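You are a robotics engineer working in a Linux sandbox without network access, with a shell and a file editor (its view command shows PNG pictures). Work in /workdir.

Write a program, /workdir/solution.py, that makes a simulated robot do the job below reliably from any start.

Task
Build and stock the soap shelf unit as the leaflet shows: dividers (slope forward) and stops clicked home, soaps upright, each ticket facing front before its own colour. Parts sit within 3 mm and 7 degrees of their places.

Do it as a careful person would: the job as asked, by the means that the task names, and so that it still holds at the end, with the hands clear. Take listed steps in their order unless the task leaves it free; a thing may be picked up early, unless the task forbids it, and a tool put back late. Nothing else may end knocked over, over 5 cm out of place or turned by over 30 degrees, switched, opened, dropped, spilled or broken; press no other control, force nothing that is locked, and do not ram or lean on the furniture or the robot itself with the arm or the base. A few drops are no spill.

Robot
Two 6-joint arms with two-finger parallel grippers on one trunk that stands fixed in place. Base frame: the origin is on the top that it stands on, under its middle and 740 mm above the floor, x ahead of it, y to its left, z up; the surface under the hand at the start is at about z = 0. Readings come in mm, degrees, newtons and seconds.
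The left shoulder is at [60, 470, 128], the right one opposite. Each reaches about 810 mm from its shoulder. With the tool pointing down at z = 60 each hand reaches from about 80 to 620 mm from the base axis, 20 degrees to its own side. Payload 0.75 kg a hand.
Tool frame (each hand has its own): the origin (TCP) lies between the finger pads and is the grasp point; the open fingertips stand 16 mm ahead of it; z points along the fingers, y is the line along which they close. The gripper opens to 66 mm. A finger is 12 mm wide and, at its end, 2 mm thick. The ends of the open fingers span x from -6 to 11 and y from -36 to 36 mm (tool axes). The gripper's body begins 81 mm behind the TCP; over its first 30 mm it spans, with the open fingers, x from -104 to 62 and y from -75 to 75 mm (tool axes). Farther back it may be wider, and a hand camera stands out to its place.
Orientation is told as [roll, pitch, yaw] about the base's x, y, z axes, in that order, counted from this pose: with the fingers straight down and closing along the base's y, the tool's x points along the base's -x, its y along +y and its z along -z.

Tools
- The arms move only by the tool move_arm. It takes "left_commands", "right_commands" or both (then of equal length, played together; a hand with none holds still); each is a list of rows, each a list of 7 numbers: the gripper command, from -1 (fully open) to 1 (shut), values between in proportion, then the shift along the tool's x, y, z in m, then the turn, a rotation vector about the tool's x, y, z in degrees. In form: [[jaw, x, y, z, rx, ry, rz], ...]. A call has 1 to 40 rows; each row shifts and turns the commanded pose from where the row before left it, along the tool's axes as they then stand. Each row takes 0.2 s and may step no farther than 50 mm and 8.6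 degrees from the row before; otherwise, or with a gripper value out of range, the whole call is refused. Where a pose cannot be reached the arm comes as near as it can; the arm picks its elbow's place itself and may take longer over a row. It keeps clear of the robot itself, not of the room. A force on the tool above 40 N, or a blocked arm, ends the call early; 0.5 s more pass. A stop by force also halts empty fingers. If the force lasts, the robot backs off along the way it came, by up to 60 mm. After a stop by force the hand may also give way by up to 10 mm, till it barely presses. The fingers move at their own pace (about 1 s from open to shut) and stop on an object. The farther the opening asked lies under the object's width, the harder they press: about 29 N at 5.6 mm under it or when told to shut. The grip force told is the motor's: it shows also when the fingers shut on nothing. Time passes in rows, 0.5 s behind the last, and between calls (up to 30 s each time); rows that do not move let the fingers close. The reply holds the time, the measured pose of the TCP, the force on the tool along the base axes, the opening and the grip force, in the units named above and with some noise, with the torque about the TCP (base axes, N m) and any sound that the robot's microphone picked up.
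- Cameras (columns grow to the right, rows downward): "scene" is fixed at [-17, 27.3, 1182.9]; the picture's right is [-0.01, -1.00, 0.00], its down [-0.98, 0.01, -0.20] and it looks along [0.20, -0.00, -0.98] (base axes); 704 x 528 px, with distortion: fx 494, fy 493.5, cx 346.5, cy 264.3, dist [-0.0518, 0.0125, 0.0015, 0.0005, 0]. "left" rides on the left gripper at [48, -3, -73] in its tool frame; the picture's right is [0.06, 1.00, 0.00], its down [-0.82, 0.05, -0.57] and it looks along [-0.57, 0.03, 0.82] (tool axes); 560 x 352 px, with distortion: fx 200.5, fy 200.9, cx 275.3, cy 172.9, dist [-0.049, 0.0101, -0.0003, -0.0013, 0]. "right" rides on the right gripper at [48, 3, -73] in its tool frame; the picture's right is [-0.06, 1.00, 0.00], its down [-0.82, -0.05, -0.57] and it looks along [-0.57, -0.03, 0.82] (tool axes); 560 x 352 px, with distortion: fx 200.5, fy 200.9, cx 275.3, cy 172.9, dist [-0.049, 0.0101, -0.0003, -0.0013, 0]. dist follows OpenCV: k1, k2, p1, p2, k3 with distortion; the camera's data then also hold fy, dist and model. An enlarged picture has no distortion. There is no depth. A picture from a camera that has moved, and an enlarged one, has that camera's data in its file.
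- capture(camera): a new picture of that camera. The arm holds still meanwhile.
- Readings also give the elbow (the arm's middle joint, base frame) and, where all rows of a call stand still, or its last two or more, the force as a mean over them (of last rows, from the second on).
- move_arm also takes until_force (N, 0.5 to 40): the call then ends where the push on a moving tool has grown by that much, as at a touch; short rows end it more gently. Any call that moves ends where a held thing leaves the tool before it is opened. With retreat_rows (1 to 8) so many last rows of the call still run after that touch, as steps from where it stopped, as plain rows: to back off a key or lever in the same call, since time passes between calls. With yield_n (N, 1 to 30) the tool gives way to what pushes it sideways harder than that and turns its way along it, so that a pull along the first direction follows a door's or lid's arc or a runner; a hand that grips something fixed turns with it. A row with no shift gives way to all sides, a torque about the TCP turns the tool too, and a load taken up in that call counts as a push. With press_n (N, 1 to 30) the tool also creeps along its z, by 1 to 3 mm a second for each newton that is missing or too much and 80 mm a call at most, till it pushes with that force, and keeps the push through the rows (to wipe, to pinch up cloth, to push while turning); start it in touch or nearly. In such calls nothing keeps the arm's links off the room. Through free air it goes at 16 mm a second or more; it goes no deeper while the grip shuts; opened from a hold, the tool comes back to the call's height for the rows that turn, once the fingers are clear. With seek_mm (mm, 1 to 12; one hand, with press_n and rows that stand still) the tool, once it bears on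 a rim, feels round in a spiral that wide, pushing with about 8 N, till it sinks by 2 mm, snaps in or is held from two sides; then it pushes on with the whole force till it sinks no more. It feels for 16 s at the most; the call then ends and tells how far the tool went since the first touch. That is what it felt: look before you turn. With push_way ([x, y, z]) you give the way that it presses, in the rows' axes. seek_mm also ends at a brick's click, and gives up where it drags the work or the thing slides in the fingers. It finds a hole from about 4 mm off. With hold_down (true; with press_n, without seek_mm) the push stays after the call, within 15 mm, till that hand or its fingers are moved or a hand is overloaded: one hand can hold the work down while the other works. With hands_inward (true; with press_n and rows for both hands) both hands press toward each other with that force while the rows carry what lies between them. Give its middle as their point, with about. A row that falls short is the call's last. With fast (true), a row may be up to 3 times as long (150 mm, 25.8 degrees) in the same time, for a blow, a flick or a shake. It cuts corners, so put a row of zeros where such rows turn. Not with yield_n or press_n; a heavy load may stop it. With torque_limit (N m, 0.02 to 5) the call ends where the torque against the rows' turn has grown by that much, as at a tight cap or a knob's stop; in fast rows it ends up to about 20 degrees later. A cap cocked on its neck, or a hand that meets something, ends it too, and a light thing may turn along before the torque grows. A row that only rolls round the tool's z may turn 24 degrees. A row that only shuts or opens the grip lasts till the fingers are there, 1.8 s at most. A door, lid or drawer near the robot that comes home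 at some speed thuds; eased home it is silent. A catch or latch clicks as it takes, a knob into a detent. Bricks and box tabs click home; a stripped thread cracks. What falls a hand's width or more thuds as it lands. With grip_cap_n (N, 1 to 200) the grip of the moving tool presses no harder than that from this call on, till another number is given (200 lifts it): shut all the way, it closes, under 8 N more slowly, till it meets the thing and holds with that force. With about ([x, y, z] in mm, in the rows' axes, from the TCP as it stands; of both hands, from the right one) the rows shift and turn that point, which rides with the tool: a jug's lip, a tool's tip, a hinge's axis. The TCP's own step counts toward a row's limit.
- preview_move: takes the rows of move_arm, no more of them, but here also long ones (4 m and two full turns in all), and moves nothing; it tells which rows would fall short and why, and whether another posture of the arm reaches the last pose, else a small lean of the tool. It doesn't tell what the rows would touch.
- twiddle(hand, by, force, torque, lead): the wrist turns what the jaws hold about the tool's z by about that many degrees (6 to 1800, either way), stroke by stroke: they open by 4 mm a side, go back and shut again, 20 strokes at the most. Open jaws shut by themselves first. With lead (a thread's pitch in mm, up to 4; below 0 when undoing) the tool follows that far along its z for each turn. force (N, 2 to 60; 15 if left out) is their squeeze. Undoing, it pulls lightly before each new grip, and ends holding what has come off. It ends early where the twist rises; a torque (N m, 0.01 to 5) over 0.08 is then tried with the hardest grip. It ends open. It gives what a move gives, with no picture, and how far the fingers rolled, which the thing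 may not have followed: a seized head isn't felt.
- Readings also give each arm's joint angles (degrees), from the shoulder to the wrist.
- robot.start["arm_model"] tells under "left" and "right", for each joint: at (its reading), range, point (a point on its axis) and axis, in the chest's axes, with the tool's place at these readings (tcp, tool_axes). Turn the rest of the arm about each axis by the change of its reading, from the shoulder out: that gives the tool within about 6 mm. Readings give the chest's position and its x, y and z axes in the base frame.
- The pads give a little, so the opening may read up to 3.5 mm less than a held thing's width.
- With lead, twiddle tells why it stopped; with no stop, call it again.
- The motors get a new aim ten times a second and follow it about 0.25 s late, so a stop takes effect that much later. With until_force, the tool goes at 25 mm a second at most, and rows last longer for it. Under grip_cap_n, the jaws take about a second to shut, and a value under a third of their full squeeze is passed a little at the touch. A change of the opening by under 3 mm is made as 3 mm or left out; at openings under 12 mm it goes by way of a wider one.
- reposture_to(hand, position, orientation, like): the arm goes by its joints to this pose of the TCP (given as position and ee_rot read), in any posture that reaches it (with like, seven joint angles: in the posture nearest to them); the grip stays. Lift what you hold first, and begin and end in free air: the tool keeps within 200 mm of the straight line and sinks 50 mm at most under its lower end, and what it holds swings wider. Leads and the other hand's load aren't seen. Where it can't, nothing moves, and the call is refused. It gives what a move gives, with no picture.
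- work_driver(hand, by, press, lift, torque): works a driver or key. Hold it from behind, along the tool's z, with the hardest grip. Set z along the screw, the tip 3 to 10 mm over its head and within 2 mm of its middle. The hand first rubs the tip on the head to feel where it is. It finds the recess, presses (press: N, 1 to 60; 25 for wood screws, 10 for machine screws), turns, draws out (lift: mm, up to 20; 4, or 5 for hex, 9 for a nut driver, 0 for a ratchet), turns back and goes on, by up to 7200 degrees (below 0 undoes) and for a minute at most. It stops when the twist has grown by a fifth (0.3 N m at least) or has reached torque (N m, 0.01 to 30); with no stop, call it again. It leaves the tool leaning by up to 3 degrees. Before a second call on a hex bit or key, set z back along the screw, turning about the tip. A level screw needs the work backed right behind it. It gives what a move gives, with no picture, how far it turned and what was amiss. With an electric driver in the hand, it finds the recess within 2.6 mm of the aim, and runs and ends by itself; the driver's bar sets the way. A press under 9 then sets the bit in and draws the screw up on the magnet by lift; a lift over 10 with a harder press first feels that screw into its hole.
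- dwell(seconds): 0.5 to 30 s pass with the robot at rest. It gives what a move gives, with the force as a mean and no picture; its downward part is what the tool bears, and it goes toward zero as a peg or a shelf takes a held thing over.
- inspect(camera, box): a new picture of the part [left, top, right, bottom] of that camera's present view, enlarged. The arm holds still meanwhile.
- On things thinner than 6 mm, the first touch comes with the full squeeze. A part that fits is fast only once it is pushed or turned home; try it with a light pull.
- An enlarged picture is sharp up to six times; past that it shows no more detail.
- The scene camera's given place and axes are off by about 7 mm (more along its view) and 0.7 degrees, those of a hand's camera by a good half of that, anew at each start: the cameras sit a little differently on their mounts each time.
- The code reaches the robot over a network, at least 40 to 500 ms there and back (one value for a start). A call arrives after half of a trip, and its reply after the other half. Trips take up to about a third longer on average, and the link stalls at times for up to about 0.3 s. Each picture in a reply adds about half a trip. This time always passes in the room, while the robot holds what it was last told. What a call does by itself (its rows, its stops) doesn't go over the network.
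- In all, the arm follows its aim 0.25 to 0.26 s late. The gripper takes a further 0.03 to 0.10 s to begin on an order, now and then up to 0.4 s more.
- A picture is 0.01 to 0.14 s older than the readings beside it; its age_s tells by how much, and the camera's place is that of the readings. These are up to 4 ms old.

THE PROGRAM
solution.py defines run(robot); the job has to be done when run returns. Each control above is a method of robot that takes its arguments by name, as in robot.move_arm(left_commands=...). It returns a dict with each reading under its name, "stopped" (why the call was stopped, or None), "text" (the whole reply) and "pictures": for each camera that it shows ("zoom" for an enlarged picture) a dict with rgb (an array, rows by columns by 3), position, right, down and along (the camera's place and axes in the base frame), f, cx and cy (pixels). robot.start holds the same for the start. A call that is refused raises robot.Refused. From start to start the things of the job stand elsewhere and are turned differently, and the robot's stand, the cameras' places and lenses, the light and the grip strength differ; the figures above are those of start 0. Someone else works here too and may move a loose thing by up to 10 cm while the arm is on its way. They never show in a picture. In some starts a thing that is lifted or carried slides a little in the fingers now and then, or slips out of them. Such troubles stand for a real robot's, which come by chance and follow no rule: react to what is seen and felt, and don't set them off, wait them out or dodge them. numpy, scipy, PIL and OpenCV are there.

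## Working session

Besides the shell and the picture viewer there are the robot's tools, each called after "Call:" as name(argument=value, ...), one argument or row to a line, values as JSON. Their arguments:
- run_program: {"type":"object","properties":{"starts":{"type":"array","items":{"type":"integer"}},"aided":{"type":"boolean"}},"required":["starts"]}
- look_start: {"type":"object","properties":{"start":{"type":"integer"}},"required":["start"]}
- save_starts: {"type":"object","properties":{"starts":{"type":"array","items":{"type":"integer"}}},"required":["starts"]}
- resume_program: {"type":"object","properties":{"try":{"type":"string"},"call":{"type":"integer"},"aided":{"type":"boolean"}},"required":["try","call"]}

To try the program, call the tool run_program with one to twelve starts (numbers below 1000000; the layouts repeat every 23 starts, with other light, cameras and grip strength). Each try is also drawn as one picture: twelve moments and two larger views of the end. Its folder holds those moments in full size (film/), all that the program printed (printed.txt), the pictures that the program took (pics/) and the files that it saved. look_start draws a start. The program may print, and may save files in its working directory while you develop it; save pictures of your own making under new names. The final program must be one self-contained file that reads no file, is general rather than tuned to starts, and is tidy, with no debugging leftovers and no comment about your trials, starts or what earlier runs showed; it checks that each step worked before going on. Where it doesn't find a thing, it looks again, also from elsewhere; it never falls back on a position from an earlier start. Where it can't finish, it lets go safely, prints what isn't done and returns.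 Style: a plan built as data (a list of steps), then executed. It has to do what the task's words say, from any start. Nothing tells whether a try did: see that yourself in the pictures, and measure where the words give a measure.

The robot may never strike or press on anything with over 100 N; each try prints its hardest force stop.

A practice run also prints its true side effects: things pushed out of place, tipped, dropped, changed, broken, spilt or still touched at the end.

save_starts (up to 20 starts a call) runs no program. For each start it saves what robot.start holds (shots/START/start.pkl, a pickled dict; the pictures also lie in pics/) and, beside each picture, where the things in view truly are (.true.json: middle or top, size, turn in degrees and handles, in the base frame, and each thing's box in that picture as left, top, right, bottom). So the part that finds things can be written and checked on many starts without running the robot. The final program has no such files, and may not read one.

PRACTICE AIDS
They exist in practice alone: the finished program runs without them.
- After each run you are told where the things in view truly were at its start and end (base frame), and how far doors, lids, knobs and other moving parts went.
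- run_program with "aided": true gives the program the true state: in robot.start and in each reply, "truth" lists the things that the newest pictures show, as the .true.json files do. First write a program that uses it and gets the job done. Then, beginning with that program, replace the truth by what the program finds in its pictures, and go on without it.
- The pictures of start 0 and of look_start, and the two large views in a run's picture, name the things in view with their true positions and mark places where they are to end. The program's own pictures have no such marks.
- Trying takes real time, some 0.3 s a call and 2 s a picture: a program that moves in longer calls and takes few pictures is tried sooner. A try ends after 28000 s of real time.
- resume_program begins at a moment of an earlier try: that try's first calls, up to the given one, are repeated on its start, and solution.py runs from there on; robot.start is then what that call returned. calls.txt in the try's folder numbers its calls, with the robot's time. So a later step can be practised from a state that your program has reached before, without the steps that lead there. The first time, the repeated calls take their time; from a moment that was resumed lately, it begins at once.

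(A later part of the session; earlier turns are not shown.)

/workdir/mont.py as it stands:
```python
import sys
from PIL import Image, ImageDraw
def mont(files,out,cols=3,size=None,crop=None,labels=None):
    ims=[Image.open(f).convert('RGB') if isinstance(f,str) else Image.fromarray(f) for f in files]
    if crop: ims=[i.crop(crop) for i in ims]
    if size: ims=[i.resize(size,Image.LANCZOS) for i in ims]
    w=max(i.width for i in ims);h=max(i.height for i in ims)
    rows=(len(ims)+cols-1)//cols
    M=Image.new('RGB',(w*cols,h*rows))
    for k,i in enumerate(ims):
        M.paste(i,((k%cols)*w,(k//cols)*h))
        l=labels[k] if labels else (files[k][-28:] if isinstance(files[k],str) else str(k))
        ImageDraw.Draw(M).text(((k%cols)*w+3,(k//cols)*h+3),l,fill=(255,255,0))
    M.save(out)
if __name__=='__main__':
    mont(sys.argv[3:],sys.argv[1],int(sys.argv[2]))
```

```bash
cd /workdir && cat src/h_room.py src/i_planning.py
```

```text
# ---------------------------------------------------------------- what stands where

@dataclass(eq=False)
class Part:
    """A part with its holder (a fixture, a hand or the table) and its frame in the holder's."""
    shape: Shape
    holder: str
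    pose: np.ndarray
    home: bool = False


FIXTURES = {"base": BASE, "rack": RACK}
HOLDERS = ("base", "rack", "table")
HERE = np.eye(4)
BACKDROP = (block((-900, 900), (-900, 900), (300, 350), "table", edges=False), HERE)
UPRIGHT = [flat(0, 0, yaw) for yaw in range(0, 180, 10)]


def racked_parts():
    rows = [(DIVIDER, x, 0.0) for x in RACK_DIVIDER_XS]
    rows += [(shape, x, y) for shape, x in ((FRONT_STOP, RACK_FRONT_STOP_X), (BACK_STOP, RACK_BACK_STOP_X)) for y in LANES]
    rows += [(TICKETS[colour], 0.0, y) for colour, y in zip(("orange", "green", "pink"), LANES)]
    return [Part(shape, "rack", flat(x, y, 0, RACK_FLOOR)) for shape, x, y in rows]


def keep_outs(base, rack):
    """Room left to the other kit beside the rack, the leaflet behind the base, the camera's pole and the arms' feet."""
    def space(xs, ys, zs):
        return block(xs, ys, zs, "table", spacing=1e3)

    foot = max(190.0, apply(inverse(base) @ rack, RACK.corners)[:, 0].max() + 15)
    leaflet = wedge("table", (90, (foot + 54, foot + 250), (-230, 230)), (260, (foot + 156, foot + 250), (-230, 230)), spacing=1e3)
    return [(space((-50, 330), (112, 250), (0, 94)), rack), (space((-50, 330), (138, 700), (0, 122)), rack), (leaflet, base),
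            (space((-25, 25), (-25, 25), (0, 1200)), HERE), (space((-45, 45), (-45, 45), (0, 25)), HERE)] + [
            (space((-100, 115), (y - 55, y + 55), (0, 160)), HERE) for y in (-470, 470)]


class Room:
    """The robot's picture of the bench, kept up to date from its cameras."""

    def __init__(self, robot):
        self.robot = robot
        self.survey = Survey(robot.start)
        self.arms = {side: Arm(robot, self.survey, side) for side in SIDES}
        self.parts = racked_parts()
        self.surroundings = []

    def frame_of(self, holder):
        if holder in self.arms:
            return self.arms[holder].tool
        return self.survey.fixture(holder) if holder in FIXTURES else HERE

    def pose_of(self, part):
        return self.frame_of(part.holder) @ part.pose

    def bodies_on(self, holder, without=None):
        """A holder's own body and its parts, in the holder's frame."""
        own = [(FIXTURES[holder], HERE)] if holder in FIXTURES else []
        return own + [body for part in self.parts if part.holder == holder and part is not without
                      for body in placed(part.shape, part.pose)]

    def bodies(self, holders=HOLDERS, without=None):
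        return [body for holder in holders if holder in self.survey.fixtures or holder not in FIXTURES
                for body in moved(self.frame_of(holder), self.bodies_on(holder, without))]

    def obstacles(self, without=None):
        return Obstacles(self.bodies(without=without) + self.surroundings)

    def hand_screens(self, camera, without=None):
        """The fingers and what they hold, in their own camera's frame."""
        if camera not in self.arms:
            return []
        bodies = fingers(self.arms[camera].width) + self.bodies_on(camera, without)
        return moved(inverse(self.survey.mount(camera)), bodies)

    def capture(self, camera):
        return Picture(self.robot.capture(camera=camera)["pictures"][camera])

    def zoom(self, camera, picture, points, margin=6):
        """An enlarged picture of the points (camera's frame) of a wide one."""
        pixels = picture.project(points)
        low = np.clip(pixels.min(0) - margin, 0, picture.size - 24)
        high = np.clip(pixels.max(0) + margin, low + 24, picture.size)
        return Picture(self.robot.inspect(camera=camera, box=[int(v) for v in (*low, *high)])["pictures"]["zoom"])

    def zoom_on(self, camera, wide, solid, pose, margin):
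        return self.zoom(camera, wide, apply(inverse(self.survey.camera(camera, wide)) @ pose, solid.corners), margin)

    def fit_fixture(self, camera, picture, name, near=None):
        """Fit a fixture with its parts, beginning where it is expected or at a frame in the room."""
        guess, doubt = self.survey.predict(camera, picture, name)
        others = self.bodies([holder for holder in HOLDERS if holder != name])
        scenery = [(TABLE, HERE)] + moved(inverse(self.frame_of(name)), others)
        start = None if near is None else inverse(self.survey.camera(camera, picture)) @ near
        return fit_edges(picture, guess, 4 * doubt, self.bodies_on(name), scenery, self.hand_screens(camera),
                         reaches_for(picture, guess, doubt), start)

    def fit_part(self, camera, picture, part, doubt, pose=None):
        """Fit one part, expected at a frame in the room; the fit's frame is given in the room, too."""
        pose, view = self.pose_of(part) if pose is None else pose, self.survey.camera(camera, picture)
        scenery = moved(inverse(self.pose_of(part)), [(TABLE, HERE)] + self.bodies(without=part))
        guess = inverse(view) @ pose
        fit = fit_edges(picture, guess, doubt, placed(part.shape, HERE), scenery, self.hand_screens(camera, part),
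                        reaches_for(picture, guess, doubt / 4))
        return replace(fit, pose=view @ fit.pose)

    def fit_fingers(self, side, wide):
        """Learn how the camera sits on the hand from the fingertips."""
        model, mount = fingers(self.arms[side].width, FINGER_SEEN), self.survey.mount(side)
        tips = np.concatenate([apply(pose, solid.corners[solid.corners[:, 2] > 0]) for solid, pose in model])
        picture = self.zoom(side, wide, apply(inverse(mount), tips), 40)
        guess, doubt = self.survey.predict(side, picture, "fingers")
        fits = [fit_edges(picture, guess, doubt, model, [BACKDROP], [], (24, 16, 10, 6, 4, 3, 2, 2), guess @ frame((x, y, 0)))
                for x, y in ((0, 0), (4, 0), (-4, 0), (0, 4), (0, -4))]
        fit = max(fits, key=lambda fit: fit.seen)
        if fit.share > 0.6:
            self.survey.add(side, picture, "fingers", fit)
        return fit

    def look(self, side, name):
        """A fixture's frame as this hand's camera sees it now, and the picture."""
        picture = self.capture(side)
        fit = self.fit_fixture(side, picture, name)
        if fit.share < 0.45:
            raise Trouble(f"the {name} is not where it was")
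        self.survey.add(side, picture, name, fit)
        return self.survey.camera(side, picture) @ fit.pose, picture

    def first_look(self, side):
        """Find the base in the picture of a hand camera that is still far off; its lanes look alike."""
        picture = self.capture(side)
        self.fit_fingers(side, picture)
        base = self.survey.fixture("base")
        _, match = find_base(picture, inverse(base) @ self.survey.camera(side, picture), Grid((-140, -180), (140, 180), 2),
                             np.arange(-12, 13, 2), 70, self.hand_screens(side))
        fits = [self.fit_fixture(side, picture, "base", base @ match @ flat(0, y)) for y in LANES]
        fit = max(fits, key=lambda fit: fit.share * fit.seen ** 0.25)
        if fit.share < 0.55:
            raise Trouble(f"the {side} hand's camera does not find the base")
        self.survey.add(side, picture, "base", fit)

    def find_fixtures(self):
        """Find the base and the rack from above."""
        wide = self.capture("scene")
        view = self.survey.camera("scene", wide)
        found = {"base": find_base(wide, view, BENCH, np.arange(-20, 21, 2))[1], "rack": find_rack(wide, view)[1]}
        for name, pose in found.items():
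            self.survey.set_fixture(name, pose)
        for name, pose in found.items():
            picture = self.zoom_on("scene", wide, FIXTURES[name], pose, 14)
            fit = self.fit_fixture("scene", picture, name, pose)
            if fit.share < 0.4:
                raise Trouble(f"the {name} was not found")
            self.survey.add("scene", picture, name, fit)
        self.surroundings = keep_outs(self.frame_of("base"), self.frame_of("rack"))

    def open_table(self, camera, picture):
        """The pixels in which loose things can stand on the table."""
        view, (width, height) = self.survey.camera(camera, picture), picture.size
        rays = picture.rays(np.dstack(np.meshgrid(np.arange(0.0, width, 4), np.arange(0.0, height, 4)))) @ view[:3, :3].T
        points = view[:3, 3] + rays * ((40 - view[2, 3]) / np.minimum(rays[..., 2:], -1e-3))
        free = (np.abs(points[..., 0] - 260) < 320) & (points[..., 1] > -660)
        free &= apply(inverse(self.frame_of("rack")), points)[..., 1] < 100
        free = cv2.resize(free.astype(np.float32), (width, height))
        for solid, pose in self.bodies(FIXTURES):
            if apply(inverse(view) @ pose, solid.corners)[:, 2].min() > 20:
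                free *= 1 - filled(outline(picture, inverse(view) @ pose, solid), picture.size)
        return free

    def find_soaps(self, camera):
        """Bring the soaps on the table up to date from a new picture."""
        wide = self.capture(camera)
        view, like, free = self.survey.camera(camera, wide), likeness(wide), self.open_table(camera, wide)
        for colour, shape in SOAPS.items():
            unseen = [part for part in self.parts if part.shape is shape and part.holder == "table"]
            new = []
            for _, pose in find_coloured(wide, view, like[colour] * free, shape.solids[0], UPRIGHT):
                same = [part for part in unseen if distance(part.pose, pose) < 12 and abs(wrap(yaw_of(part.pose) - yaw_of(pose), 180)) < 25]
                if same:
                    unseen.remove(same[0])
                    continue
                part = Part(shape, "table", pose)
                picture = self.zoom_on(camera, wide, shape.solids[0], pose, 12)
                fit = self.fit_part(camera, picture, part, spread((8, 8, 1), (0.5, 0.5, 12)))
                if fit.share > 0.5:
                    new.append(Part(shape, "table", levelled(fit.pose)))
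            for part in new:
                if sum(other.shape is shape for other in self.parts) >= 2 and unseen:
                    self.parts.remove(unseen.pop(int(np.argmin([distance(part.pose, other.pose) for other in unseen]))))
                self.parts.append(part)
# ---------------------------------------------------------------- choosing hands, grips and ways

@dataclass(frozen=True, eq=False)
class Grip:
    """A way to hold a part by its top: the width held, how far down, the openings before and after, the squeeze."""
    yaw: float
    width: float
    depth: float
    approach: float
    release: float
    newtons: float
    cost: float
    tool: np.ndarray = None


@dataclass(frozen=True, eq=False)
class Place:
    """Where a part is to stand. It comes in by the points of its way (back, up) and is lined up at the second."""
    holder: str
    pose: np.ndarray
    way: tuple


@dataclass(frozen=True, eq=False)
class Hop:
    part: Part
    side: str
    grip: Grip
    place: Place
    cost: float


TILTS = (-32, -24, -16, -10, -5, 0, 5, 10, 16, 24, 32, 40)
ONTO_TABLE = ((0, 35), (0, 12), (0, 3))


@functools.cache
def grips_for(shape):
    """Grips on a part's top: across a plate's faces, or either way across a soap, which is squeezed gently."""
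    if shape.kind == "soap":
        kinds = [Grip(0, shape.length, 15, WIDEST, shape.length + 5, 11, 0.0), Grip(0, shape.length, 6, WIDEST, shape.length + 3, 11, 1.5),
                 Grip(90, shape.thickness, 15, 48, shape.thickness + 7, 11, 0.0)]
    else:
        kinds = [Grip(90, shape.thickness, 18 if shape is DIVIDER else 12, 16, 13, 200, 0.0)]
    return [replace(kind, tool=tool_at((shape.height - kind.depth) * UP, kind.yaw + about, tilt) @ frame(-PINCH),
                    cost=kind.cost + (tilt / 16) ** 2 + 0.3 * (tilt < 0))
            for kind, about, tilt in itertools.product(kinds, (0, 180), TILTS)]


def posture_cost(arm, tool, rise):
    """How ill a tool frame, and the same one raised, suits an arm; inf beyond its reach."""
    span = max(arm.span(tool) + 4, arm.span(raised(tool, rise)))
    if span > arm.LONGEST:
        return np.inf
    q = arm.survey.joints(arm.side, tool)
    spare = min(np.min(q - JOINT_LOW), np.min(JOINT_HIGH - q), q[4] - 20)
    return np.inf if spare < 6 else (max(span - 570, 0) / 25) ** 2 + max(25 - spare, 0) / 15 + (q[5] / 150) ** 2


def crowding_cost(obstacles, tool, opening):
    """How near the hand comes to other things; inf where it would touch."""
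    tips = obstacles.clearance(moved(tool, fingers(opening, FINGER[:1])), 5.0)
    rest = obstacles.clearance(moved(tool, fingers(opening, FINGER[1:])), 12.0) - 4
    body = obstacles.clearance([(solid, tool) for solid in HAND_BODY], 24.0) - 8
    spare = min(tips / 5, rest / 8, body / 16)
    return np.inf if spare < 0 else 4 * (1 - spare) ** 2


class Planner:
    """Chooses the next carry toward a place: straight there, or to a halt from which it can be gripped anew."""

    RELAY = 7.0

    def __init__(self, room):
        self.room = room
        self.mishaps = collections.Counter()

    def costs(self, part, pose, rise, taking):
        """The cost of each hand and grip for a part standing at a frame in the room."""
        obstacles, costs = self.room.obstacles(part), {}
        for (side, arm), grip in itertools.product(self.room.arms.items(), grips_for(part.shape)):
            cost = posture_cost(arm, pose @ grip.tool, rise)
            if cost < np.inf:
                cost += crowding_cost(obstacles, pose @ grip.tool, grip.approach if taking else grip.release)
            if cost < np.inf:
                costs[side, grip] = cost + grip.cost / 2
        return costs

    def arrivals(self, part, place):
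        """The cost of each hand and grip at a place, with the way round that the part goes there."""
        turns = [flat(0, 0, yaw) for yaw in ((0, 180) if part.shape.kind == "soap" else (0,))]
        places = [replace(place, pose=place.pose @ t) for t in turns]
        return [(each, self.costs(part, self.room.frame_of(each.holder) @ each.pose, each.way[1][1], False)) for each in places]

    def best_hop(self, part, departures, arrivals):
        hops = [Hop(part, *key, place, departures[key] + costs[key] + 3 * self.mishaps[part, key[0]] + 3 * self.mishaps[key])
                for place, costs in arrivals for key in costs.keys() & departures.keys()]
        return min(hops, key=lambda hop: hop.cost, default=None)

    def table_halts(self, part):
        """Free spots between the arms at which a soap can change hands."""
        obstacles = self.room.obstacles(part)
        spots = [flat(x, y) for x in range(110, 260, 25) for y in range(-180, 121, 30)]
        gaps = [obstacles.clearance(placed(part.shape, raised(spot, 1)), 45.0) for spot in spots]
        worth = [room - abs(spot[1, 3]) / 6 - abs(spot[0, 3] - 150) / 10 if room > 14 else -np.inf for spot, room in zip(spots, gaps)]
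        return [Place("table", spots[i] @ flat(0, 0, yaw), ONTO_TABLE) for i in np.argsort(worth)[::-1][:4]
                if worth[i] > -np.inf for yaw in (0, 90)]

    def next_hop(self, parts, place, halts):
        """The first carry of the cheapest way to bring one of the parts to a place."""
        departures = {part: self.costs(part, self.room.pose_of(part), 15, True) for part in parts}
        arrivals = {part: self.arrivals(part, place) for part in parts}
        hops = [self.best_hop(part, departures[part], arrivals[part]) for part in parts]
        if min((hop.cost for hop in hops if hop), default=np.inf) > self.RELAY:
            for part in parts:
                for halt in self.table_halts(part) if part.shape.kind == "soap" else halts:
                    first = self.best_hop(part, departures[part], self.arrivals(part, halt))
                    if first:
                        onward = self.costs(part, self.room.frame_of(halt.holder) @ halt.pose, 15, True)
                        second = self.best_hop(part, onward, arrivals[part])
                        hops.append(second and replace(first, cost=first.cost + second.cost + self.RELAY))
        if not any(hops):
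            raise Trouble("no hand reaches both the part and its place")
        return min(filter(None, hops), key=lambda hop: hop.cost)

    def route(self, arm, goal):
        """Joint angles up, across as low as is clear of everything, and down to a tool frame."""
        obstacles, start = self.room.obstacles(), arm.tool
        bodies = hand(max(arm.width, arm.opening)) + self.room.bodies_on(arm.side)
        heights = [apply(tool, arm.point)[2] for tool in (start, goal)]
        best = (-np.inf, None)
        for level in np.arange(min(heights), max(*heights, 220) + 30, 15):
            up, over = (raised(tool, max(level - height, 0)) for tool, height in zip((start, goal), heights))
            a, b = arm.joints(up), arm.joints(over)
            count = int(max(distance(up, over) / 15, np.abs(b - a).max() / 8)) + 1
            room = 18.0
            for q in np.linspace(a, b, count + 1):
                tool = self.room.survey.tool(arm.side, q)
                room = min(obstacles.clearance(moved(tool, bodies), room), apply(tool, arm.point)[2] - 10)
                if room <= best[0]:
                    break
            if room > best[0] + 1:
                best = (room, arm.line([up], 20) + [a, b, b] + arm.line([goal], 25, over))
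            if best[0] >= 17:
                break
        return best[1]
```

```bash
cd /workdir && cat src/j_handling.py src/k_job.py exp/trace.py dev.py
```

```text
# ---------------------------------------------------------------- taking and putting

def squared(held, width_axis):
    """A held part's frame in the tool, with the faces that the fingers press on set true between them."""
    across = held[:3, width_axis] * np.sign(held[1, width_axis])
    true = twist(np.r_[0, 0, 0, np.degrees(np.cross(across, (0, 1, 0)))])
    held = frame(PINCH) @ true @ frame(-PINCH) @ held
    return shifted(held, (0, -held[1, 3], 0))


class Handler:
    """Carries parts, looking before each grip and each tight spot."""

    # Trial offsets across and along a slot, and the pushes that click a part home.
    SEARCH = ((0, 0), (0, 0), (0, 2), (0, -2), (1.5, 0), (-1.5, 0), (0, 4), (0, -4), (0, 0))
    PUSHES = (12, 18, 24, 30, 35)

    def __init__(self, room, planner):
        self.room, self.planner = room, planner

    def travel(self, arm, goal):
        for other in self.room.arms.values():
            if other is not arm:
                other.park()
        arm.follow(self.planner.route(arm, goal))

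    def calibrate(self, arm):
        """Learn how an arm and its camera truly stand from a few views of the base."""
        for number, (x, y, z, yaw, tilt) in enumerate(((0, 70, 140, -80, 10), (-20, 80, 125, 0, 0), (-30, 70, 125, -45, 20))):
            self.travel(arm, tool_at(self.room.frame_of("base")[:3, 3] + (x, y * arm.outward, z), yaw * arm.outward, tilt))
            if number == 0:
                self.room.first_look(arm.side)
            else:
                self.room.look(arm.side, "base")

    def locate(self, arm, part, doubt):
        """A standing part's frame as the hand's camera sees it."""
        if part.holder in FIXTURES:
            holder, picture = self.room.look(arm.side, part.holder)
            pose = holder @ part.pose
            fit = self.room.fit_part(arm.side, picture, part, spread(0.7, 1.0), pose)
        else:
            fit = self.room.fit_part(arm.side, self.room.capture(arm.side), part, spread((doubt, doubt, 1.5), (0.4, 0.4, doubt)))
            pose = fit.pose
        if fit.share < 0.4:
            raise Trouble(f"a {part.shape.kind} is not where it was")
        if part.holder == "table":
            part.pose = levelled(pose)
        return pose

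    def take(self, hop):
        arm, part, grip = self.room.arms[hop.side], hop.part, hop.grip
        above = grip.depth + 12
        arm.opening = grip.approach
        self.travel(arm, raised(self.room.pose_of(part) @ grip.tool, above + 16))
        tool = self.locate(arm, part, 8) @ grip.tool
        if part.holder == "table":
            arm.go(raised(tool, above))
            tool = self.locate(arm, part, 3) @ grip.tool
            arm.settle(raised(tool, above), (1.5, 1.5, 3, 1.5, 1.5, 1.5))
        arm.go(raised(tool, above), tool, step=8)
        arm.settle(tool, (0.8, 0.8, 1.6, 1.3, 1.3, 0.8))
        pose = self.locate(arm, part, 2)
        if np.abs(arm.miss(pose @ grip.tool)[:2]).max() > 1.5:
            arm.settle(pose @ grip.tool, (0.8, 0.8, 1.6, 1.3, 1.3, 0.8))
        tool = arm.tool
        arm.set_jaw(0, grip_cap_n=grip.newtons)
        if not max(grip.width - 4, 0.7) < arm.width < grip.width + 2:
            raise Trouble(f"the fingers missed a {part.shape.kind}")
        if part.holder in FIXTURES:
            self.room.survey.loosen(part.holder, *((1.5, 0.5) if part.holder == "rack" else (0.2, 0.1)))
        part.holder, arm.load = arm.side, part
        part.pose = squared(inverse(tool) @ pose, int(grip.width == part.shape.length))
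        arm.go(raised(tool, 8), raised(tool, 16), step=6, free=False)

    def check_hold(self, arm, grip, picture):
        """Make sure that the part is still held."""
        if arm.width < max(grip.width - 4, 0.7):
            raise Trouble(f"a {arm.load.shape.kind} slipped out")

    def lead_in(self, arm, hop):
        """Bring the held part along its place's way; the tool's frame with the part seated."""
        place, part = hop.place, arm.load

        def tool_for(holder, back, up, offset=(0, 0)):
            return holder @ shifted(place.pose @ flat(*offset), (back, 0, up)) @ inverse(part.pose)

        def look():
            seen, picture = self.room.look(arm.side, place.holder) if place.holder in FIXTURES else (HERE, self.room.capture(arm.side))
            self.check_hold(arm, hop.grip, picture)
            return seen

        start, gate, *inside = place.way
        self.travel(arm, tool_for(self.room.frame_of(place.holder), *start))
        holder = look()
        arm.go(tool_for(holder, *start), tool_for(holder, *gate))
        for offset in self.SEARCH:
            holder = look()
            arm.settle(tool_for(holder, *gate, offset), (0.55, 0.55, 1.8, 0.9, 0.9, 0.5) if place.holder in FIXTURES else (3, 3, 4, 1, 1, 3))
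            arm.go(*(tool_for(holder, *point, offset) for point in inside), step=5, free=False)
            if arm.miss(tool_for(holder, 0, 0))[2] < -6.5:
                arm.go(tool_for(holder, inside[-1][0], -2, offset), step=4, free=False)
            if arm.miss(tool_for(holder, 0, 0))[2] > -6.5:
                return tool_for(holder, 0, 0)
            arm.go(tool_for(holder, *gate), step=6, free=False)
        raise Trouble(f"a {part.shape.kind} does not go into its place")

    def click_home(self, arm):
        for newtons in self.PUSHES:
            if not arm.heard("snap"):
                arm.push(newtons)
        arm.push(0)

    def put(self, hop, click):
        """Stand the held part in its place and let go; True if it clicked."""
        arm, part = self.room.arms[hop.side], hop.part
        arm.sounds.clear()
        seated = self.lead_in(arm, hop)
        if click:
            self.click_home(arm)
        elif part.shape.kind in ("soap", "ticket"):
            arm.go(raised(seated, -1.5), step=4, free=False)
        arm.set_jaw(hop.grip.release)
        part.holder, part.pose, arm.load = hop.place.holder, hop.place.pose, None
        tool = arm.tool
        arm.go(raised(tool, 14), raised(tool, hop.grip.depth + 22), step=8, free=False)
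        self.locate(arm, part, 3)
        return arm.heard("snap")
# ---------------------------------------------------------------- the job

@dataclass(frozen=True, eq=False)
class Step:
    """One part of the leaflet: its name, its shape, its place in the base, and whether it has to click."""
    name: str
    shape: Shape
    place: Place
    click: bool = False


def slot(x, y, yaw, start):
    return Place("base", flat(x, y, yaw, SLOT_FLOOR), ((0, start), (0, 14), (0, 3)))


def shelf(x, y, way):
    return Place("base", flat(x, y, 0, DECK), way)


FRONT_SOAP_X, BACK_SOAP_X = -12.2, 16.5
INTO_FRONT_ROW = ((6, 64), (4, 56), (4, 18), (0, 6), (0, 2))
INTO_BACK_ROW = ((14, 66), (0.3, 57), (0, 2))
LEFT_TO_RIGHT = list(zip(COLOURS, LANES))
RIGHT_TO_LEFT = LEFT_TO_RIGHT[::-1]

# The slots fill from the right, so that a free one is left in which a part can change hands.
PLAN = [
    *(Step(f"divider {n} from the right", DIVIDER, slot(DIVIDER_X, y, 90, 32), True) for n, y in enumerate(DIVIDER_YS[::-1], 1)),
    *(Step(f"front stop of the {colour} lane", FRONT_STOP, slot(FRONT_STOP_X, y, 0, 60), True) for colour, y in RIGHT_TO_LEFT),
    *(Step(f"back stop of the {colour} lane", BACK_STOP, slot(BACK_STOP_X, y, 0, 68), True) for colour, y in RIGHT_TO_LEFT),
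    *(Step(f"{colour} ticket", TICKETS[colour], slot(TICKET_X, y, 0, 32)) for colour, y in RIGHT_TO_LEFT),
    *(Step(f"front {colour} soap", SOAPS[colour], shelf(FRONT_SOAP_X, y, INTO_FRONT_ROW)) for colour, y in LEFT_TO_RIGHT),
    *(Step(f"back {colour} soap", SOAPS[colour], shelf(BACK_SOAP_X, y, INTO_BACK_ROW)) for colour, y in LEFT_TO_RIGHT),
]


RACK_SLOTS = [(part.shape.kind, Place("rack", part.pose, ((0, 68), (0, 13), (0, 2)))) for part in racked_parts()]
SLOTS = [(step.shape.kind, step.place) for step in PLAN] + RACK_SLOTS


class Job:
    """Works through the plan."""

    ATTEMPTS = 4

    def __init__(self, robot):
        self.room = Room(robot)
        self.planner = Planner(self.room)
        self.handler = Handler(self.room, self.planner)

    def park(self):
        for arm in self.room.arms.values():
            arm.park()

    def prepare(self):
        self.park()
        self.room.find_fixtures()
        for side in ("right", "left"):
            self.handler.calibrate(self.room.arms[side])
        self.park()
        self.room.find_soaps("scene")

    def occupant(self, place):
        return next((part for part in self.room.parts if part.holder == place.holder and distance(part.pose, place.pose) < 8), None)

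    def done(self, step):
        part = self.occupant(step.place)
        return part is not None and part.home

    def advance(self, step):
        """Make one carry toward a step."""
        if step.shape.kind == "soap":
            self.park()
            self.room.find_soaps("scene")
        standing = self.occupant(step.place)
        parts = [standing] if standing else [part for part in self.room.parts if part.shape is step.shape and not part.home]
        parts = [part for part in parts if part.holder == "base"] or parts
        if not parts:
            raise Trouble(f"no {step.shape.kind} was found")
        halts = [place for kind, place in SLOTS if kind == step.shape.kind and place is not step.place and not self.occupant(place)]
        hop = self.planner.next_hop(parts, step.place, halts)
        final = hop.place.holder == "base" and distance(hop.place.pose, step.place.pose) < 1
        try:
            self.handler.take(hop)
            clicked = self.handler.put(hop, final and step.click)
        except Trouble:
            self.planner.mishaps.update([(hop.part, hop.side), (hop.side, hop.grip)])
            raise
        hop.part.home = clicked if step.click else final

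    def carry_out(self, step):
        for _ in range(self.ATTEMPTS):
            if not self.done(step):
                self.advance(step)
        return self.done(step)


def run(robot):
    job = Job(robot)
    job.prepare()
    for step in PLAN:
        if not job.carry_out(step):
            break
    job.park()
import pickle as _pk, time as _tm, traceback as _tb
_LOG=open('log.txt','w');_STATE={'n':0,'t':0.0,'job':None,'log':[],'truth':None}
def say(*a):
    _LOG.write('%4d %5.0f '%(_STATE['n'],_STATE['t'])+' '.join(np.array2string(np.round(np.asarray(x,float),1)+0.0,precision=1,suppress_small=True,max_line_width=200) if isinstance(x,np.ndarray) else f'{x:.2f}' if isinstance(x,float) else str(x) for x in a)+'\n');_LOG.flush()
def _shape(s): return next((n for n,v in dict(DIVIDER=DIVIDER,FRONT_STOP=FRONT_STOP,BACK_STOP=BACK_STOP,**{'T'+k:v for k,v in TICKETS.items()},**{'S'+k:v for k,v in SOAPS.items()}).items() if v is s))
def _snap():
    j=_STATE['job']
    if j is None: return None
    R=j.room
    return dict(values=R.survey.values.copy(),doubt=R.survey.doubt.astype(np.float32),fixtures=set(R.survey.fixtures),parts=[(_shape(p.shape),p.holder,p.pose.copy(),p.home) for p in R.parts],arms={s:dict(q=a.q.copy(),aim=a.aim.copy(),width=a.width,opening=a.opening,leads=a.leads.copy()) for s,a in R.arms.items()})
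class Recorder:
    def __init__(s,r): s._r=r;s.start=r.start;s.Refused=r.Refused;s._add('start',{},r.start)
    def _add(s,name,k,r):
        c=dict(r)
        if isinstance(c.get('pictures'),dict): c['pictures']={n:{a:b for a,b in p.items() if a!='rgb'} for n,p in c['pictures'].items()}
        _STATE['t']=c.get('time',_STATE['t']);_STATE['truth']=c.get('truth') or _STATE['truth']
        if name=='move_arm':
            if r['stopped'] or r.get('heard') or 'out of reach' in r['text']: say('  !!',r['stopped'],r.get('heard'),[l for l in r['text'].split('\n') if 'reach' in l or 'short' in l])
            c.pop('text');k={a:(np.array(b,np.float32) if 'commands' in a else b) for a,b in k.items()}
        _STATE['log'].append((name,k,c,_snap() if name!='move_arm' else None))
    def __getattr__(s,name):
        f=getattr(s._r,name)
        def g(**k):
            r=f(**k);_STATE['n']+=1;s._add(name,k,r);return r
        return g
def _wrap(cls,name,after=None,before=None):
    if not hasattr(cls,name): return
    f=getattr(cls,name)
    def g(*a,**k):
        c=before(*a,**k) if before else None
        try: r=f(*a,**k)
        except Trouble as e:
            if not getattr(e,'said',0): say('TROUBLE',name,e);e.said=1
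            raise
        if after: after(r,c,*a,**k)
        return r
    setattr(cls,name,g)
def _gname(g,shape):
    return '%d/%.0f/%.0f'%(g.width,g.depth,math.degrees(math.asin(-g.tool[2,0])))+' yaw %.0f'%yaw_of(g.tool@frame((0,0,0),DOWN))
def _true(part,R):
    T=_STATE['truth']
    if not T: return ''
    c=apply(R.pose_of(part),(0,0,part.shape.height/2));m=min((t for t in T if part.shape.kind in t['name']),key=lambda t:np.linalg.norm(t['centre']-c),default=None)
    return '' if m is None or np.linalg.norm(m['centre']-c)>40 else 'true-believed %s yaw %s tilt %s'%(np.round(m['centre']-c,1),m['yaw'],m['tilt'])
_wrap(Job,'__init__',lambda r,c,j,*a:_STATE.update(job=j))
_wrap(Job,'carry_out',lambda r,c,j,s:say('STEP END',s.name,r),lambda j,s:say('STEP',s.name))
_wrap(Planner,'next_hop',lambda h,c,p,*a,**k:say('HOP',h.side,h.part.holder,h.part.pose[:2,3],'->',h.place.holder,h.place.pose[:2,3],_gname(h.grip,h.part.shape),float(h.cost)))
_wrap(Room,'fit_fixture',lambda f,c,R,cam,p,n,*a:say('  fit',cam,n,untwist(inverse(R.survey.predict(cam,p,n)[0])@f.pose),f.seen,f.share))
_wrap(Room,'fit_part',lambda f,c,R,cam,p,part,d,pose=None,**k:say('  part',part.shape.kind,untwist(inverse(R.pose_of(part) if pose is None else pose)@f.pose),f.seen,f.share,_true(part,R)))
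_wrap(Room,'fit_fingers',lambda f,c,R,s,w:say('  fingers',s,f.seen,f.share,R.survey.mount(s)[:3,3]))
_wrap(Room,'find_soaps',lambda f,c,R,*a,**k:say('soaps',[(_shape(p.shape)[1],*p.pose[:2,3].round().astype(int).tolist(),round(yaw_of(p.pose))) for p in R.parts if p.holder=='table']))
_wrap(Arm,'settle',lambda r,c,a,t,*x,**k:say('  settle',_STATE['n']-c[1],c[0],'->',a.miss(t)),lambda a,t,*x,**k:(a.miss(t),_STATE['n']))
_wrap(Arm,'go',lambda r,c,a,*t,**k:say('  go',a.miss(t[-1])))
_wrap(Handler,'travel',lambda r,c,h,a,t:say('  travel',a.miss(t)))
_wrap(Arm,'push',lambda r,c,a,n:say('  push',n,untwist(inverse(c)@a.tool),np.array(a.reply[a.side+'_ft_force'])),lambda a,n:a.tool)
_wrap(Arm,'set_jaw',lambda r,c,a,o,**k:say('  jaw',o,a.width,a.reply[a.side+'_gripper_force'],untwist(inverse(c)@a.tool)),lambda a,o,**k:a.tool)
_wrap(Handler,'take',lambda r,c,h,hop:say('  held',untwist(hop.grip.tool@hop.part.pose)))
_wrap(Handler,'check_hold',lambda r,c,h,a,*x:say('  hold',a.width,_true(a.load,h.room)))
_wrap(Handler,'put',lambda r,c,h,hop,*x:say('  put',r))
_run=run
def run(robot):
    t0=_tm.time()
    try: _run(Recorder(robot))
    except Exception: say(_tb.format_exc());print(_tb.format_exc()[-400:])
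    finally:
        say('END real %.0f cpu %.0f'%(_tm.time()-t0,_tm.process_time()));_STATE['log'].append(('end',{},{},_snap()));_pk.dump(_STATE['log'],open('log.pkl','wb'))
import json, pickle, numpy as np, cv2
from PIL import Image
from mont import mont
np.set_printoptions(precision=2,suppress=True,linewidth=160)
def loadpic(p):
    p=p.replace('.png','')
    d=json.load(open(p+'.json')); d['rgb']=np.array(Image.open(p+'.png').convert('RGB')); return d
def proj(d,P):
    P=np.asarray(P,float)
    R=np.array([d['right'],d['down'],d['along']]); q=(P-np.array(d['position']))@R.T
    x=q[...,0]/q[...,2];y=q[...,1]/q[...,2]
    if 'dist' in d:
        k1,k2,p1,p2,k3=d['dist'];r=x*x+y*y;s=1+k1*r+k2*r*r
        x,y=x*s+2*p1*x*y+p2*(r+2*x*x),y*s+p1*(r+2*y*y)+2*p2*x*y
    return np.stack([d['f']*x+d['cx'],d.get('fy',d['f'])*y+d['cy']],-1)
def back(d,uv,z):
    uv=np.asarray(uv,float);R=np.array([d['right'],d['down'],d['along']])
    r=np.stack([(uv[...,0]-d['cx'])/d['f'],(uv[...,1]-d['cy'])/d['f'],np.ones(uv.shape[:-1])],-1)@R
    p=np.array(d['position']);return p+r*((z-p[2])/r[...,2])[...,None]
def rect(d,c,yaw,z,hx,hy,s):
    a=np.radians(yaw);xs=np.arange(hx,-hx,-1/s);ys=np.arange(hy,-hy,-1/s)
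    X,Y=np.meshgrid(xs,ys,indexing='ij')
    P=np.stack([c[0]+X*np.cos(a)-Y*np.sin(a),c[1]+X*np.sin(a)+Y*np.cos(a),np.full_like(X,z)],-1)
    uv=proj(d,P).astype(np.float32)
    return cv2.remap(d['rgb'],uv[...,0],uv[...,1],cv2.INTER_CUBIC)
import glob
def lastrun(n=1): return sorted(glob.glob('/workdir/runs/*'))[-n]
def loadlog(d):
    if isinstance(d,int): d=glob.glob('/workdir/runs/%03d_*'%d)[0]
    return pickle.load(open(d+'/log.pkl','rb'))
def picof(e,name=None):
    ps=e[2]['pictures'];p=dict(ps[name] if name else list(ps.values())[0])
    p['rgb']=cv2.imdecode(np.frombuffer(p['rgb'],np.uint8),1);return p
def overlay(p,pose,model,scenery=(),screens=(),scale=2,gain=None,img=None,col=(0,255,0)):
    import lib
    e=lib.visible_edges(p,pose,list(model),list(scenery),list(screens))
    if img is None:
        im=p.rgb.astype(float);g=gain or 130/np.percentile(im,75);im=np.clip(im*g,0,255).astype(np.uint8)
        im=cv2.resize(im,None,fx=scale,fy=scale,interpolation=cv2.INTER_CUBIC)
    else: im=img
    for u in p.project(lib.apply(pose,e.points)):
        u=(u+.5)*scale-.5
        cv2.circle(im,(int(u[0]*16),int(u[1]*16)),10,col,-1,cv2.LINE_AA,4)
    return im
def rd(r,h):
    import lib
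    return lib.frame(r[h+'_position'],lib.Rotation.from_euler('xyz',r[h+'_ee_rot'],degrees=True).as_matrix()@lib.DOWN)
class Run:
    """restore the program's state at a picture call"""
    def __init__(s,d):
        s.d=glob.glob('/workdir/runs/%s*'%d)[0];s.L=pickle.load(open(s.d+'/log.pkl','rb'));fs=sorted((f for f in glob.glob(s.d+'/pics/*.png') if '/000_' not in f),key=lambda f:int(f.split('/')[-1].split('_')[0]));s.files=dict(zip(s.pics(),fs));assert len(fs)==len(s.pics()),(len(fs),len(s.pics()))
    def pic(s,n,name=None):
        import lib
        ps=s.L[n][2]['pictures'];name=name or list(ps)[0];p=dict(ps[name]);p['rgb']=np.array(Image.open(s.files[n] if n else '%s/pics/000_%s.png'%(s.d,name)).convert('RGB'));return p
    def cam(s,n): return s.L[n][1]['camera']
    def room(s,n):
        import lib
        st=dict(s.L[0][2]);st['pictures']={k:s.pic(0,k) for k in st['pictures']}
        R=lib.Room(type('F',(),dict(start=st)));S=s.L[n][3]
        R.survey.values=S['values'].copy();R.survey.doubt=S['doubt'].astype(float);R.survey.fixtures=S['fixtures'];R.survey.fold()
        sh=lambda k:lib.TICKETS[k[1:]] if k[0]=='T' else lib.SOAPS[k[1:]] if k[0]=='S' else getattr(lib,k)
        R.parts=[lib.Part(sh(k),h,p.copy(),home) for k,h,p,home in S['parts']]
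        for h,a in R.arms.items():
            for k,v in S['arms'][h].items(): setattr(a,k,v)
            a.load=next((p for p in R.parts if p.holder==h),None)
        if S['fixtures']: R.surroundings=lib.keep_outs(R.frame_of('base'),R.frame_of('rack'))
        return R
    def pics(s): return [i for i,e in enumerate(s.L) if e[0] in('capture','inspect')]
def show(p,pose,model,scenery=(),screens=(),scale=1.5,img=None,size=None):
    import lib
    if size: scale=size/max(p.size)
    e=lib.visible_edges(p,pose,list(model),list(scenery),list(screens))
    if img is None:
        im=p.rgb.astype(float);g=150/np.percentile(im,80);img=cv2.resize(np.clip(im*g,0,255).astype(np.uint8),None,fx=scale,fy=scale,interpolation=cv2.INTER_CUBIC)
    if len(e.points)==0: return img
    px,nm,off,rise=lib.edge_responses(p,pose,e,1.5);f,st=lib.edge_peaks(off,rise,1.5);blur=0.25+0.1*p.focal[0]/lib.apply(pose,e.points)[:,2]
    for u,g in zip(px,(abs(f)<2.5*blur)&(st>.08)):
        u=(u+.5)*scale-.5;cv2.circle(img,(int(u[0]*16),int(u[1]*16)),11,(0,255,0) if g else (255,0,0),-1,cv2.LINE_AA,4)
    return img
def showall(r,n,scale=1.3,size=None):
    import lib
    R=r.room(n);p=lib.Picture(r.pic(n));c=r.cam(n);V=lib.inverse(R.survey.camera(c,p));held=R.bodies([c]) if c in R.arms else []
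    scr=lib.moved(lib.inverse(R.survey.mount(c)),lib.fingers(R.arms[c].width)) if c in R.arms else []
    if held: held=lib.moved(lib.inverse(V)@lib.inverse(R.survey.mount(c)),R.bodies_on(c))
    return show(p,V,R.bodies()+held,[(lib.TABLE,lib.HERE)],scr,scale,size=size)
```

View /workdir/start0/pics/000_scene.png

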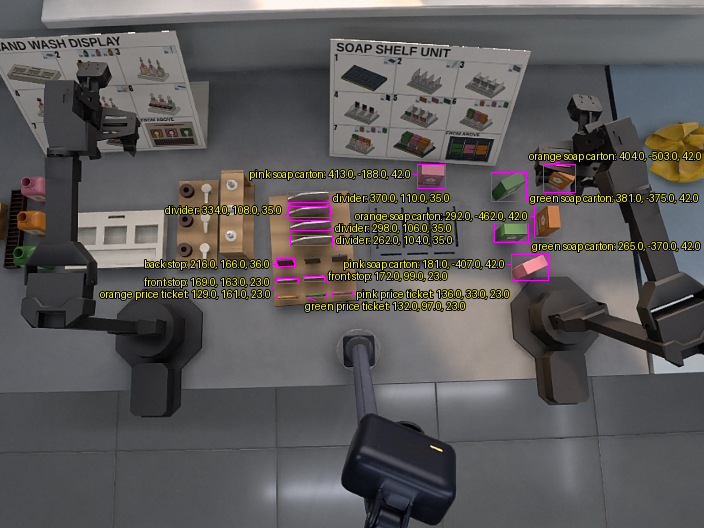

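```bash
cd /workdir && ls runs; grep -n "STEP" runs/007_start0*/log.txt | head -50; awk '/STEP front green/,0' runs/007_start0*/log.txt | cut -c1-200 | head -150
```

```text
002_start0
003_start0
004_start1
004_start8
005_start4
006_start4
007_start0
007_start4
007_start5
008_start5
009_start5
010_start5
28:  28    45 STEP divider 1 from the right
56:  45    79 STEP END divider 1 from the right True
57:  45    79 STEP divider 2 from the right
85:  63   110 STEP END divider 2 from the right True
86:  63   110 STEP divider 3 from the right
114:  82   142 STEP END divider 3 from the right True
115:  82   142 STEP divider 4 from the right
144: 102   182 STEP END divider 4 from the right True
145: 102   182 STEP front stop of the orange lane
174: 127   226 STEP END front stop of the orange lane True
175: 127   226 STEP front stop of the pink lane
203: 151   262 STEP END front stop of the pink lane True
204: 151   262 STEP front stop of the green lane
256: 193   339 STEP END front stop of the green lane True
257: 193   339 STEP back stop of the orange lane
285: 216   374 STEP END back stop of the orange lane True
286: 216   374 STEP back stop of the pink lane
315: 235   405 STEP END back stop of the pink lane True
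316: 235   405 STEP back stop of the green lane
344: 257   439 STEP END back stop of the green lane True
345: 257   439 STEP orange ticket
371: 279   475 STEP END orange ticket True
372: 279   475 STEP pink ticket
405: 310   519 STEP END pink ticket True
406: 310   519 STEP green ticket
432: 331   550 STEP END green ticket True
433: 331   550 STEP front green soap
464: 362   598 STEP END front green soap True
465: 362   598 STEP front pink soap
496: 388   637 STEP END front pink soap True
497: 388   637 STEP front orange soap
529: 417   682 STEP END front orange soap True
530: 417   682 STEP back green soap
 331   550 STEP front green soap
 334   557   part soap [-2.3 -0.3 -0.5 -0.4 -0.3 -0.7] 152 0.41 true-believed [-0. -1.  0.] yaw 88.0 tilt 0
 335   557   part soap [ 3.3  1.2 -0.2  0.4  0.9  6.8] 147 0.40 true-believed [-2.7 -1.5  0. ] yaw -95.0 tilt 0
 336   557   part soap [ 1.2  3.4 -0.4 -0.2  0.6  7.2] 160 0.43 true-believed [-0.6  2.3  0. ] yaw 179.0 tilt 0
 336   557 soaps [('g', 381, -372, 27), ('p', 180, -406, 23), ('o', 405, -499, 149)]
 336   557 HOP right table [ 381.5 -372. ] -> base [-12.2  64. ] 54/15/-0 yaw 0 0.15
 337   562   travel [ 0.8 -4.1 -0.4  0.2  0.1 -0.4]
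 338   562   part soap [-2.7 -0.3 -1.4 -0.1 -0.1 -1.1] 192 0.84 true-believed [-0.5 -3.   0. ] yaw 115.0 tilt 0
 339   564   go [-0.6 -3.5 -0.5 -0.6 -0.1  0.8]
 340   564   part soap [ 0.4 -0.1 -1.   0.  -0.2  0.1] 218 0.82 true-believed [ 1.8 -1.6  0. ] yaw 115.0 tilt 0
 341   565   settle 1 [-0.3 -3.6  0.  -0.4 -0.1  0.9] -> [-0.3 -0.2  0.4 -0.4 -0.3 -0.5]
 342   567   go [-1.3  1.3  1.   0.   0.3  0.5]
 343   568   settle 1 [-1.3  1.3  1.   0.   0.3  0.5] -> [ 0.5  0.3  1.1  0.1 -0.1 -0.1]
 344   568   part soap [ 0.   0.1 -1.   0.  -0.5 -0.3] 203 0.64 true-believed [ 1.4 -1.7  0. ] yaw 115.0 tilt 0
 345   571   jaw 0 53.70 8.50 [ 0.2  0.1 -0.1 -0.1  0.   0. ]
 346   572   go [ 1.5 -0.1 -1.6  0.1  0.4  0. ]
 346   572   held [ 0.8  0.   1.   0.  -0.5  0. ]
 347   578   travel [-1.8  0.8 -1.3  0.1  0.1  0.1]
 348   578   fit right base [-0.8 -0.5  0.2  0.1  0.2  0. ] 1027 0.62
 348   578   hold 53.70 true-believed [ 3.  -2.6  0.7] yaw 89.0 tilt 0
 349   580   go [-0.8 -0.8  0.5  0.1  0.1  0. ]
 350   580   fit right base [-0.7 -0.1  0.4  0.1  0.   0.1] 869 0.57
 350   580   hold 53.70 true-believed [ 2.7 -1.3  1.2] yaw 90.0 tilt 1
 357   588   settle 7 [-0.9 -0.4  0.7  0.1  0.   0. ] -> [-0.8  0.3  1.2 -0.1  0.3 -0.1]
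 358   592   go [-0.7  0.6  0.9 -0.1 -0.1  0.2]
 359   594   go [-1.8  1.9  0.9  0.3  0.3  0. ]
 360   595   jaw 59 58.80 0.00 [-0.3  0.3  1.  -0.1 -0.2  0. ]
 361   598   go [-0.7 -0.2 -1.1  0.1  0.1 -0.1]
 362   598   fit right base [-0.4 -0.2  0.4  0.1  0.1  0.1] 1169 0.58
 362   598   part soap [ 0.  -0.5 -0.7  0.7  0.8  0. ] 140 0.73 true-believed [ 4.  -3.2  0. ] yaw 90.0 tilt 0
 362   598   put False
 362   598 STEP END front green soap True
 362   598 STEP front pink soap
 365   602   part soap [-2.3 -0.3 -0.5 -0.4 -0.3 -0.7] 149 0.40 true-believed [ 0.2 -0.9  0. ] yaw 88.0 tilt 0
 366   602   part soap [ 3.3  1.2 -0.2  0.4  1.   6.8] 146 0.39 true-believed [-2.5 -1.4  0. ] yaw -95.0 tilt 0
 367   602   part soap [ 1.1  3.4 -0.4  0.   0.6  7.1] 177 0.48 true-believed [-0.4  2.5  0. ] yaw 179.0 tilt 0
 367   602 soaps [('p', 180, -406, 23), ('o', 405, -499, 149)]
 367   602 HOP right table [ 180.5 -406.4] -> base [-12.2   0. ] 54/6/-10 yaw 0 5.63
 368   607   travel [-4.2  0.4 -0.1  0.1  0.3  0.1]
 369   607   part soap [ 2.9  2.4 -0.8  0.  -2.1 -1. ] 106 0.60 true-believed [ 0.5 -0.6  0. ] yaw -68.0 tilt 0
 370   609   go [ 0.6 -0.6 -0.5  0.4  0.2 -0.3]
 371   609   part soap [-5.2 -0.2 -1.1 -0.1  0.1 -0.3] 182 0.85 true-believed [-1.2 -4.   0. ] yaw -68.0 tilt 0
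 373   612   settle 2 [-1.4 -1.5 -0.8 -0.5  2.3 -0.6] -> [-0.6 -0.6  0.2 -0.5  0.6 -0.1]
 374   614   go [ 0.4 -1.1 -0.5 -0.2  0.2  0. ]
 375   615   settle 1 [ 0.4 -1.1 -0.5 -0.2  0.2  0. ] -> [ 0.1  0.4 -0.3 -0.3  0.2  0. ]
 376   615   part soap [ 0.   0.1 -1.3 -0.1  0.2  0.1] 196 0.84 true-believed [ 3.6 -1.8  0. ] yaw -68.0 tilt 0
 377   618   jaw 0 53.70 8.60 [ 0.3  0.6 -0.1  0.   0.1  0.1]
 378   620   go [ 1.1  0.2  0.   0.1  0.1 -0.1]
 378   620   held [-0.1  0.  -0.5  0.   0.3  0. ]
 379   625   travel [-6.1  2.8 -2.1 -0.1  0.7 -0.3]
 380   625   fit right base [-0.7  0.   0.2  0.1  0.2  0.1] 883 0.62
 380   625   hold 53.70 true-believed [ 3.4 -2.2  0.9] yaw -89.0 tilt 1
 381   627   go [-2.5  0.8 -2.3  0.2  0.5 -0.1]
 382   627   fit right base [-0.7 -0.4  0.2  0.1  0.2  0. ] 897 0.62
 382   627   hold 53.70 true-believed [ 3.  -1.4  1.5] yaw -89.0 tilt 0
 383   628   settle 1 [-2.6  0.3 -2.3  0.2  0.5 -0.2] -> [ 0.3  0.4 -0.9  0.6  0.3 -0.1]
 384   632   go [-1.  -1.4  0.8 -0.3  0.2  0.4]
 385   633   go [-1.4 -0.9  0.2 -0.3  0.2  0.3]
 386   635   jaw 57 56.70 0.10 [ 0.1 -0.5  0.   0.1  0.2  0. ]
 387   637   go [ 1.   0.6  1.6  0.3 -0.4  0. ]
 388   637   fit right base [-0.9 -0.2  0.  -0.1  0.6  0. ] 1252 0.64
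 388   637   part soap [ 0.7 -0.5 -1.  -0.6 -0.1  0.1] 110 0.83 true-believed [ 4.1 -1.1  0. ] yaw -90.0 tilt 0
 388   637   put False
 388   637 STEP END front pink soap True
 388   637 STEP front orange soap
 391   642   part soap [-2.3 -0.3 -0.5 -0.4 -0.3 -0.7] 144 0.39 true-believed [ 0.3 -0.8  0. ] yaw 88.0 tilt 0
 392   642   part soap [ 3.3  1.3 -0.3  0.4  0.9  6.6] 142 0.38 true-believed [-2.4 -1.3  0. ] yaw -95.0 tilt 0
 393   642   part soap [ 1.   3.3 -0.3  0.   0.6  7.1] 163 0.44 true-believed [-0.3  2.6  0. ] yaw 179.0 tilt 0
 393   642 soaps [('o', 405, -499, 149)]
 393   642 HOP right table [ 405.  -499.4] -> base [-12.2 -64. ] 27/15/-0 yaw -90 0.30
 394   647   travel [-2.4  0.7  0.5 -0.2  0.8 -0.1]
 395   647   part soap [ 2.6  3.3 -0.6  0.1  0.  -1.1] 126 1.00 true-believed [-1.  -3.6  0. ] yaw 58.0 tilt 0
 396   649   go [ 0.2 -0.1 -0.4  0.2  0.  -0.2]
 397   649   part soap [ 0.  -0.3 -0.5  0.   0.  -0.1] 123 0.98 true-believed [ 2.9 -2.2  0. ] yaw 58.0 tilt 0
 397   649   settle 0 [ 0.3  0.  -0.3  0.3  0.  -0.3] -> [ 0.3  0.  -0.3  0.3  0.  -0.3]
 398   652   go [-2.2 -2.5 -0.9 -0.6  0.   0.2]
 400   654   settle 2 [-2.2 -2.5 -0.9 -0.6  0.   0.2] -> [-0.1 -0.7 -0.9 -0.7 -0.5 -0.3]
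 401   654   part soap [-0.2  0.5 -0.6  0.3  0.  -0.1] 131 0.90 true-believed [ 2.7 -2.4  0. ] yaw 58.0 tilt 0
 402   656   jaw 0 28.50 0.00 [ 0.2  0.7  0.3 -0.1  0.1 -0.1]
 403   658   go [ 5.5 -0.2  7.3 -0.3 -1.7  0. ]
 403   658   held [ 0.   1.6 -1.   0.6  0.   0. ]
 404   664   travel [-1.6  1.3  1.4  0.9  0.3 -0.2]
 405   664   fit right base [-0.1  0.  -0.3  0.   0.  -0.1] 682 0.58
 405   664   hold 26.80 true-believed [ 4.7 -1.4  1.4] yaw 90.0 tilt 2
 406   666   go [0.3 1.2 4.1 0.6 0.1 0.4]
 407   666   fit right base [ 0.   0.1 -0.3  0.   0.  -0.1] 740 0.63
 407   666   hold 26.80 true-believed [ 4.6 -1.5  1.3] yaw 89.0 tilt 2
 411   671   settle 4 [0.4 1.2 4.  0.7 0.1 0.4] -> [-0.7  0.7 -1.2  0.2  0.7  0.1]
 412   675   go [-3.  -2.8 -4.8 -0.9  0.6  0.3]
 413   676   go [-3.8 -2.4 -4.9 -0.6  0.7  0.1]
 414   678   go [-0.5 -1.4 -3.  -0.3  0.2  0.2]
 415   680   jaw 34 33.80 0.10 [-0.7 -1.1 -1.7  0.2  0.  -0.1]
 416   682   go [-0.2 -0.6 -1.9 -0.2  0.1 -0.2]
 417   682   fit right base [-0.5  0.   0.1 -0.1  0.3  0. ] 1092 0.62
 417   682   part soap [-0.3 -0.6 -0.4  1.3 -0.7 -0.6] 108 0.98 true-believed [5.  0.9 0. ] yaw 89.0 tilt 0
 417   682   put False
 417   682 STEP END front orange soap True
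 417   682 STEP back green soap
 420   687   part soap [-2.3 -0.3 -0.5 -0.4 -0.3 -0.7] 144 0.39 true-believed [ 0.3 -0.8  0. ] yaw 88.0 tilt 0
 421   687   part soap [ 3.3  1.2 -0.2  0.4  1.   6.7] 140 0.38 true-believed [-2.4 -1.3  0. ] yaw -95.0 tilt 0
 422   687   part soap [ 0.5  2.  -0.1 -0.6  0.4  5.1] 127 0.34 true-believed [-0.3  2.5  0. ] yaw 179.0 tilt 0
 422   687 soaps []
 422   687 TROUBLE carry_out no soap was found
 422   687 Traceback (most recent call last):
  File "solution.py", line 1608, in run
    try: _run(Recorder(robot))
         ~~~~^^^^^^^^^^^^^^^^^
  File "solution.py", line 1541, in run
    if not job.carry_out(step):
           ~~~~~~~~~~~~~^^^^^^
  File "solution.py", line 1576, in g
    try: r=f(*a,**k)
           ~^^^^^^^^
  File "solution.py", line 1533, in carry_out
    self.advance(step)
    ~~~~~~~~~~~~^^^^^^
  File "solution.py", line 1518, in advance
    raise Trouble(f"no {step.shape.kind} was found")
<run_path>.Trouble: no soap was found

 422   687 END real 944 cpu 20
```

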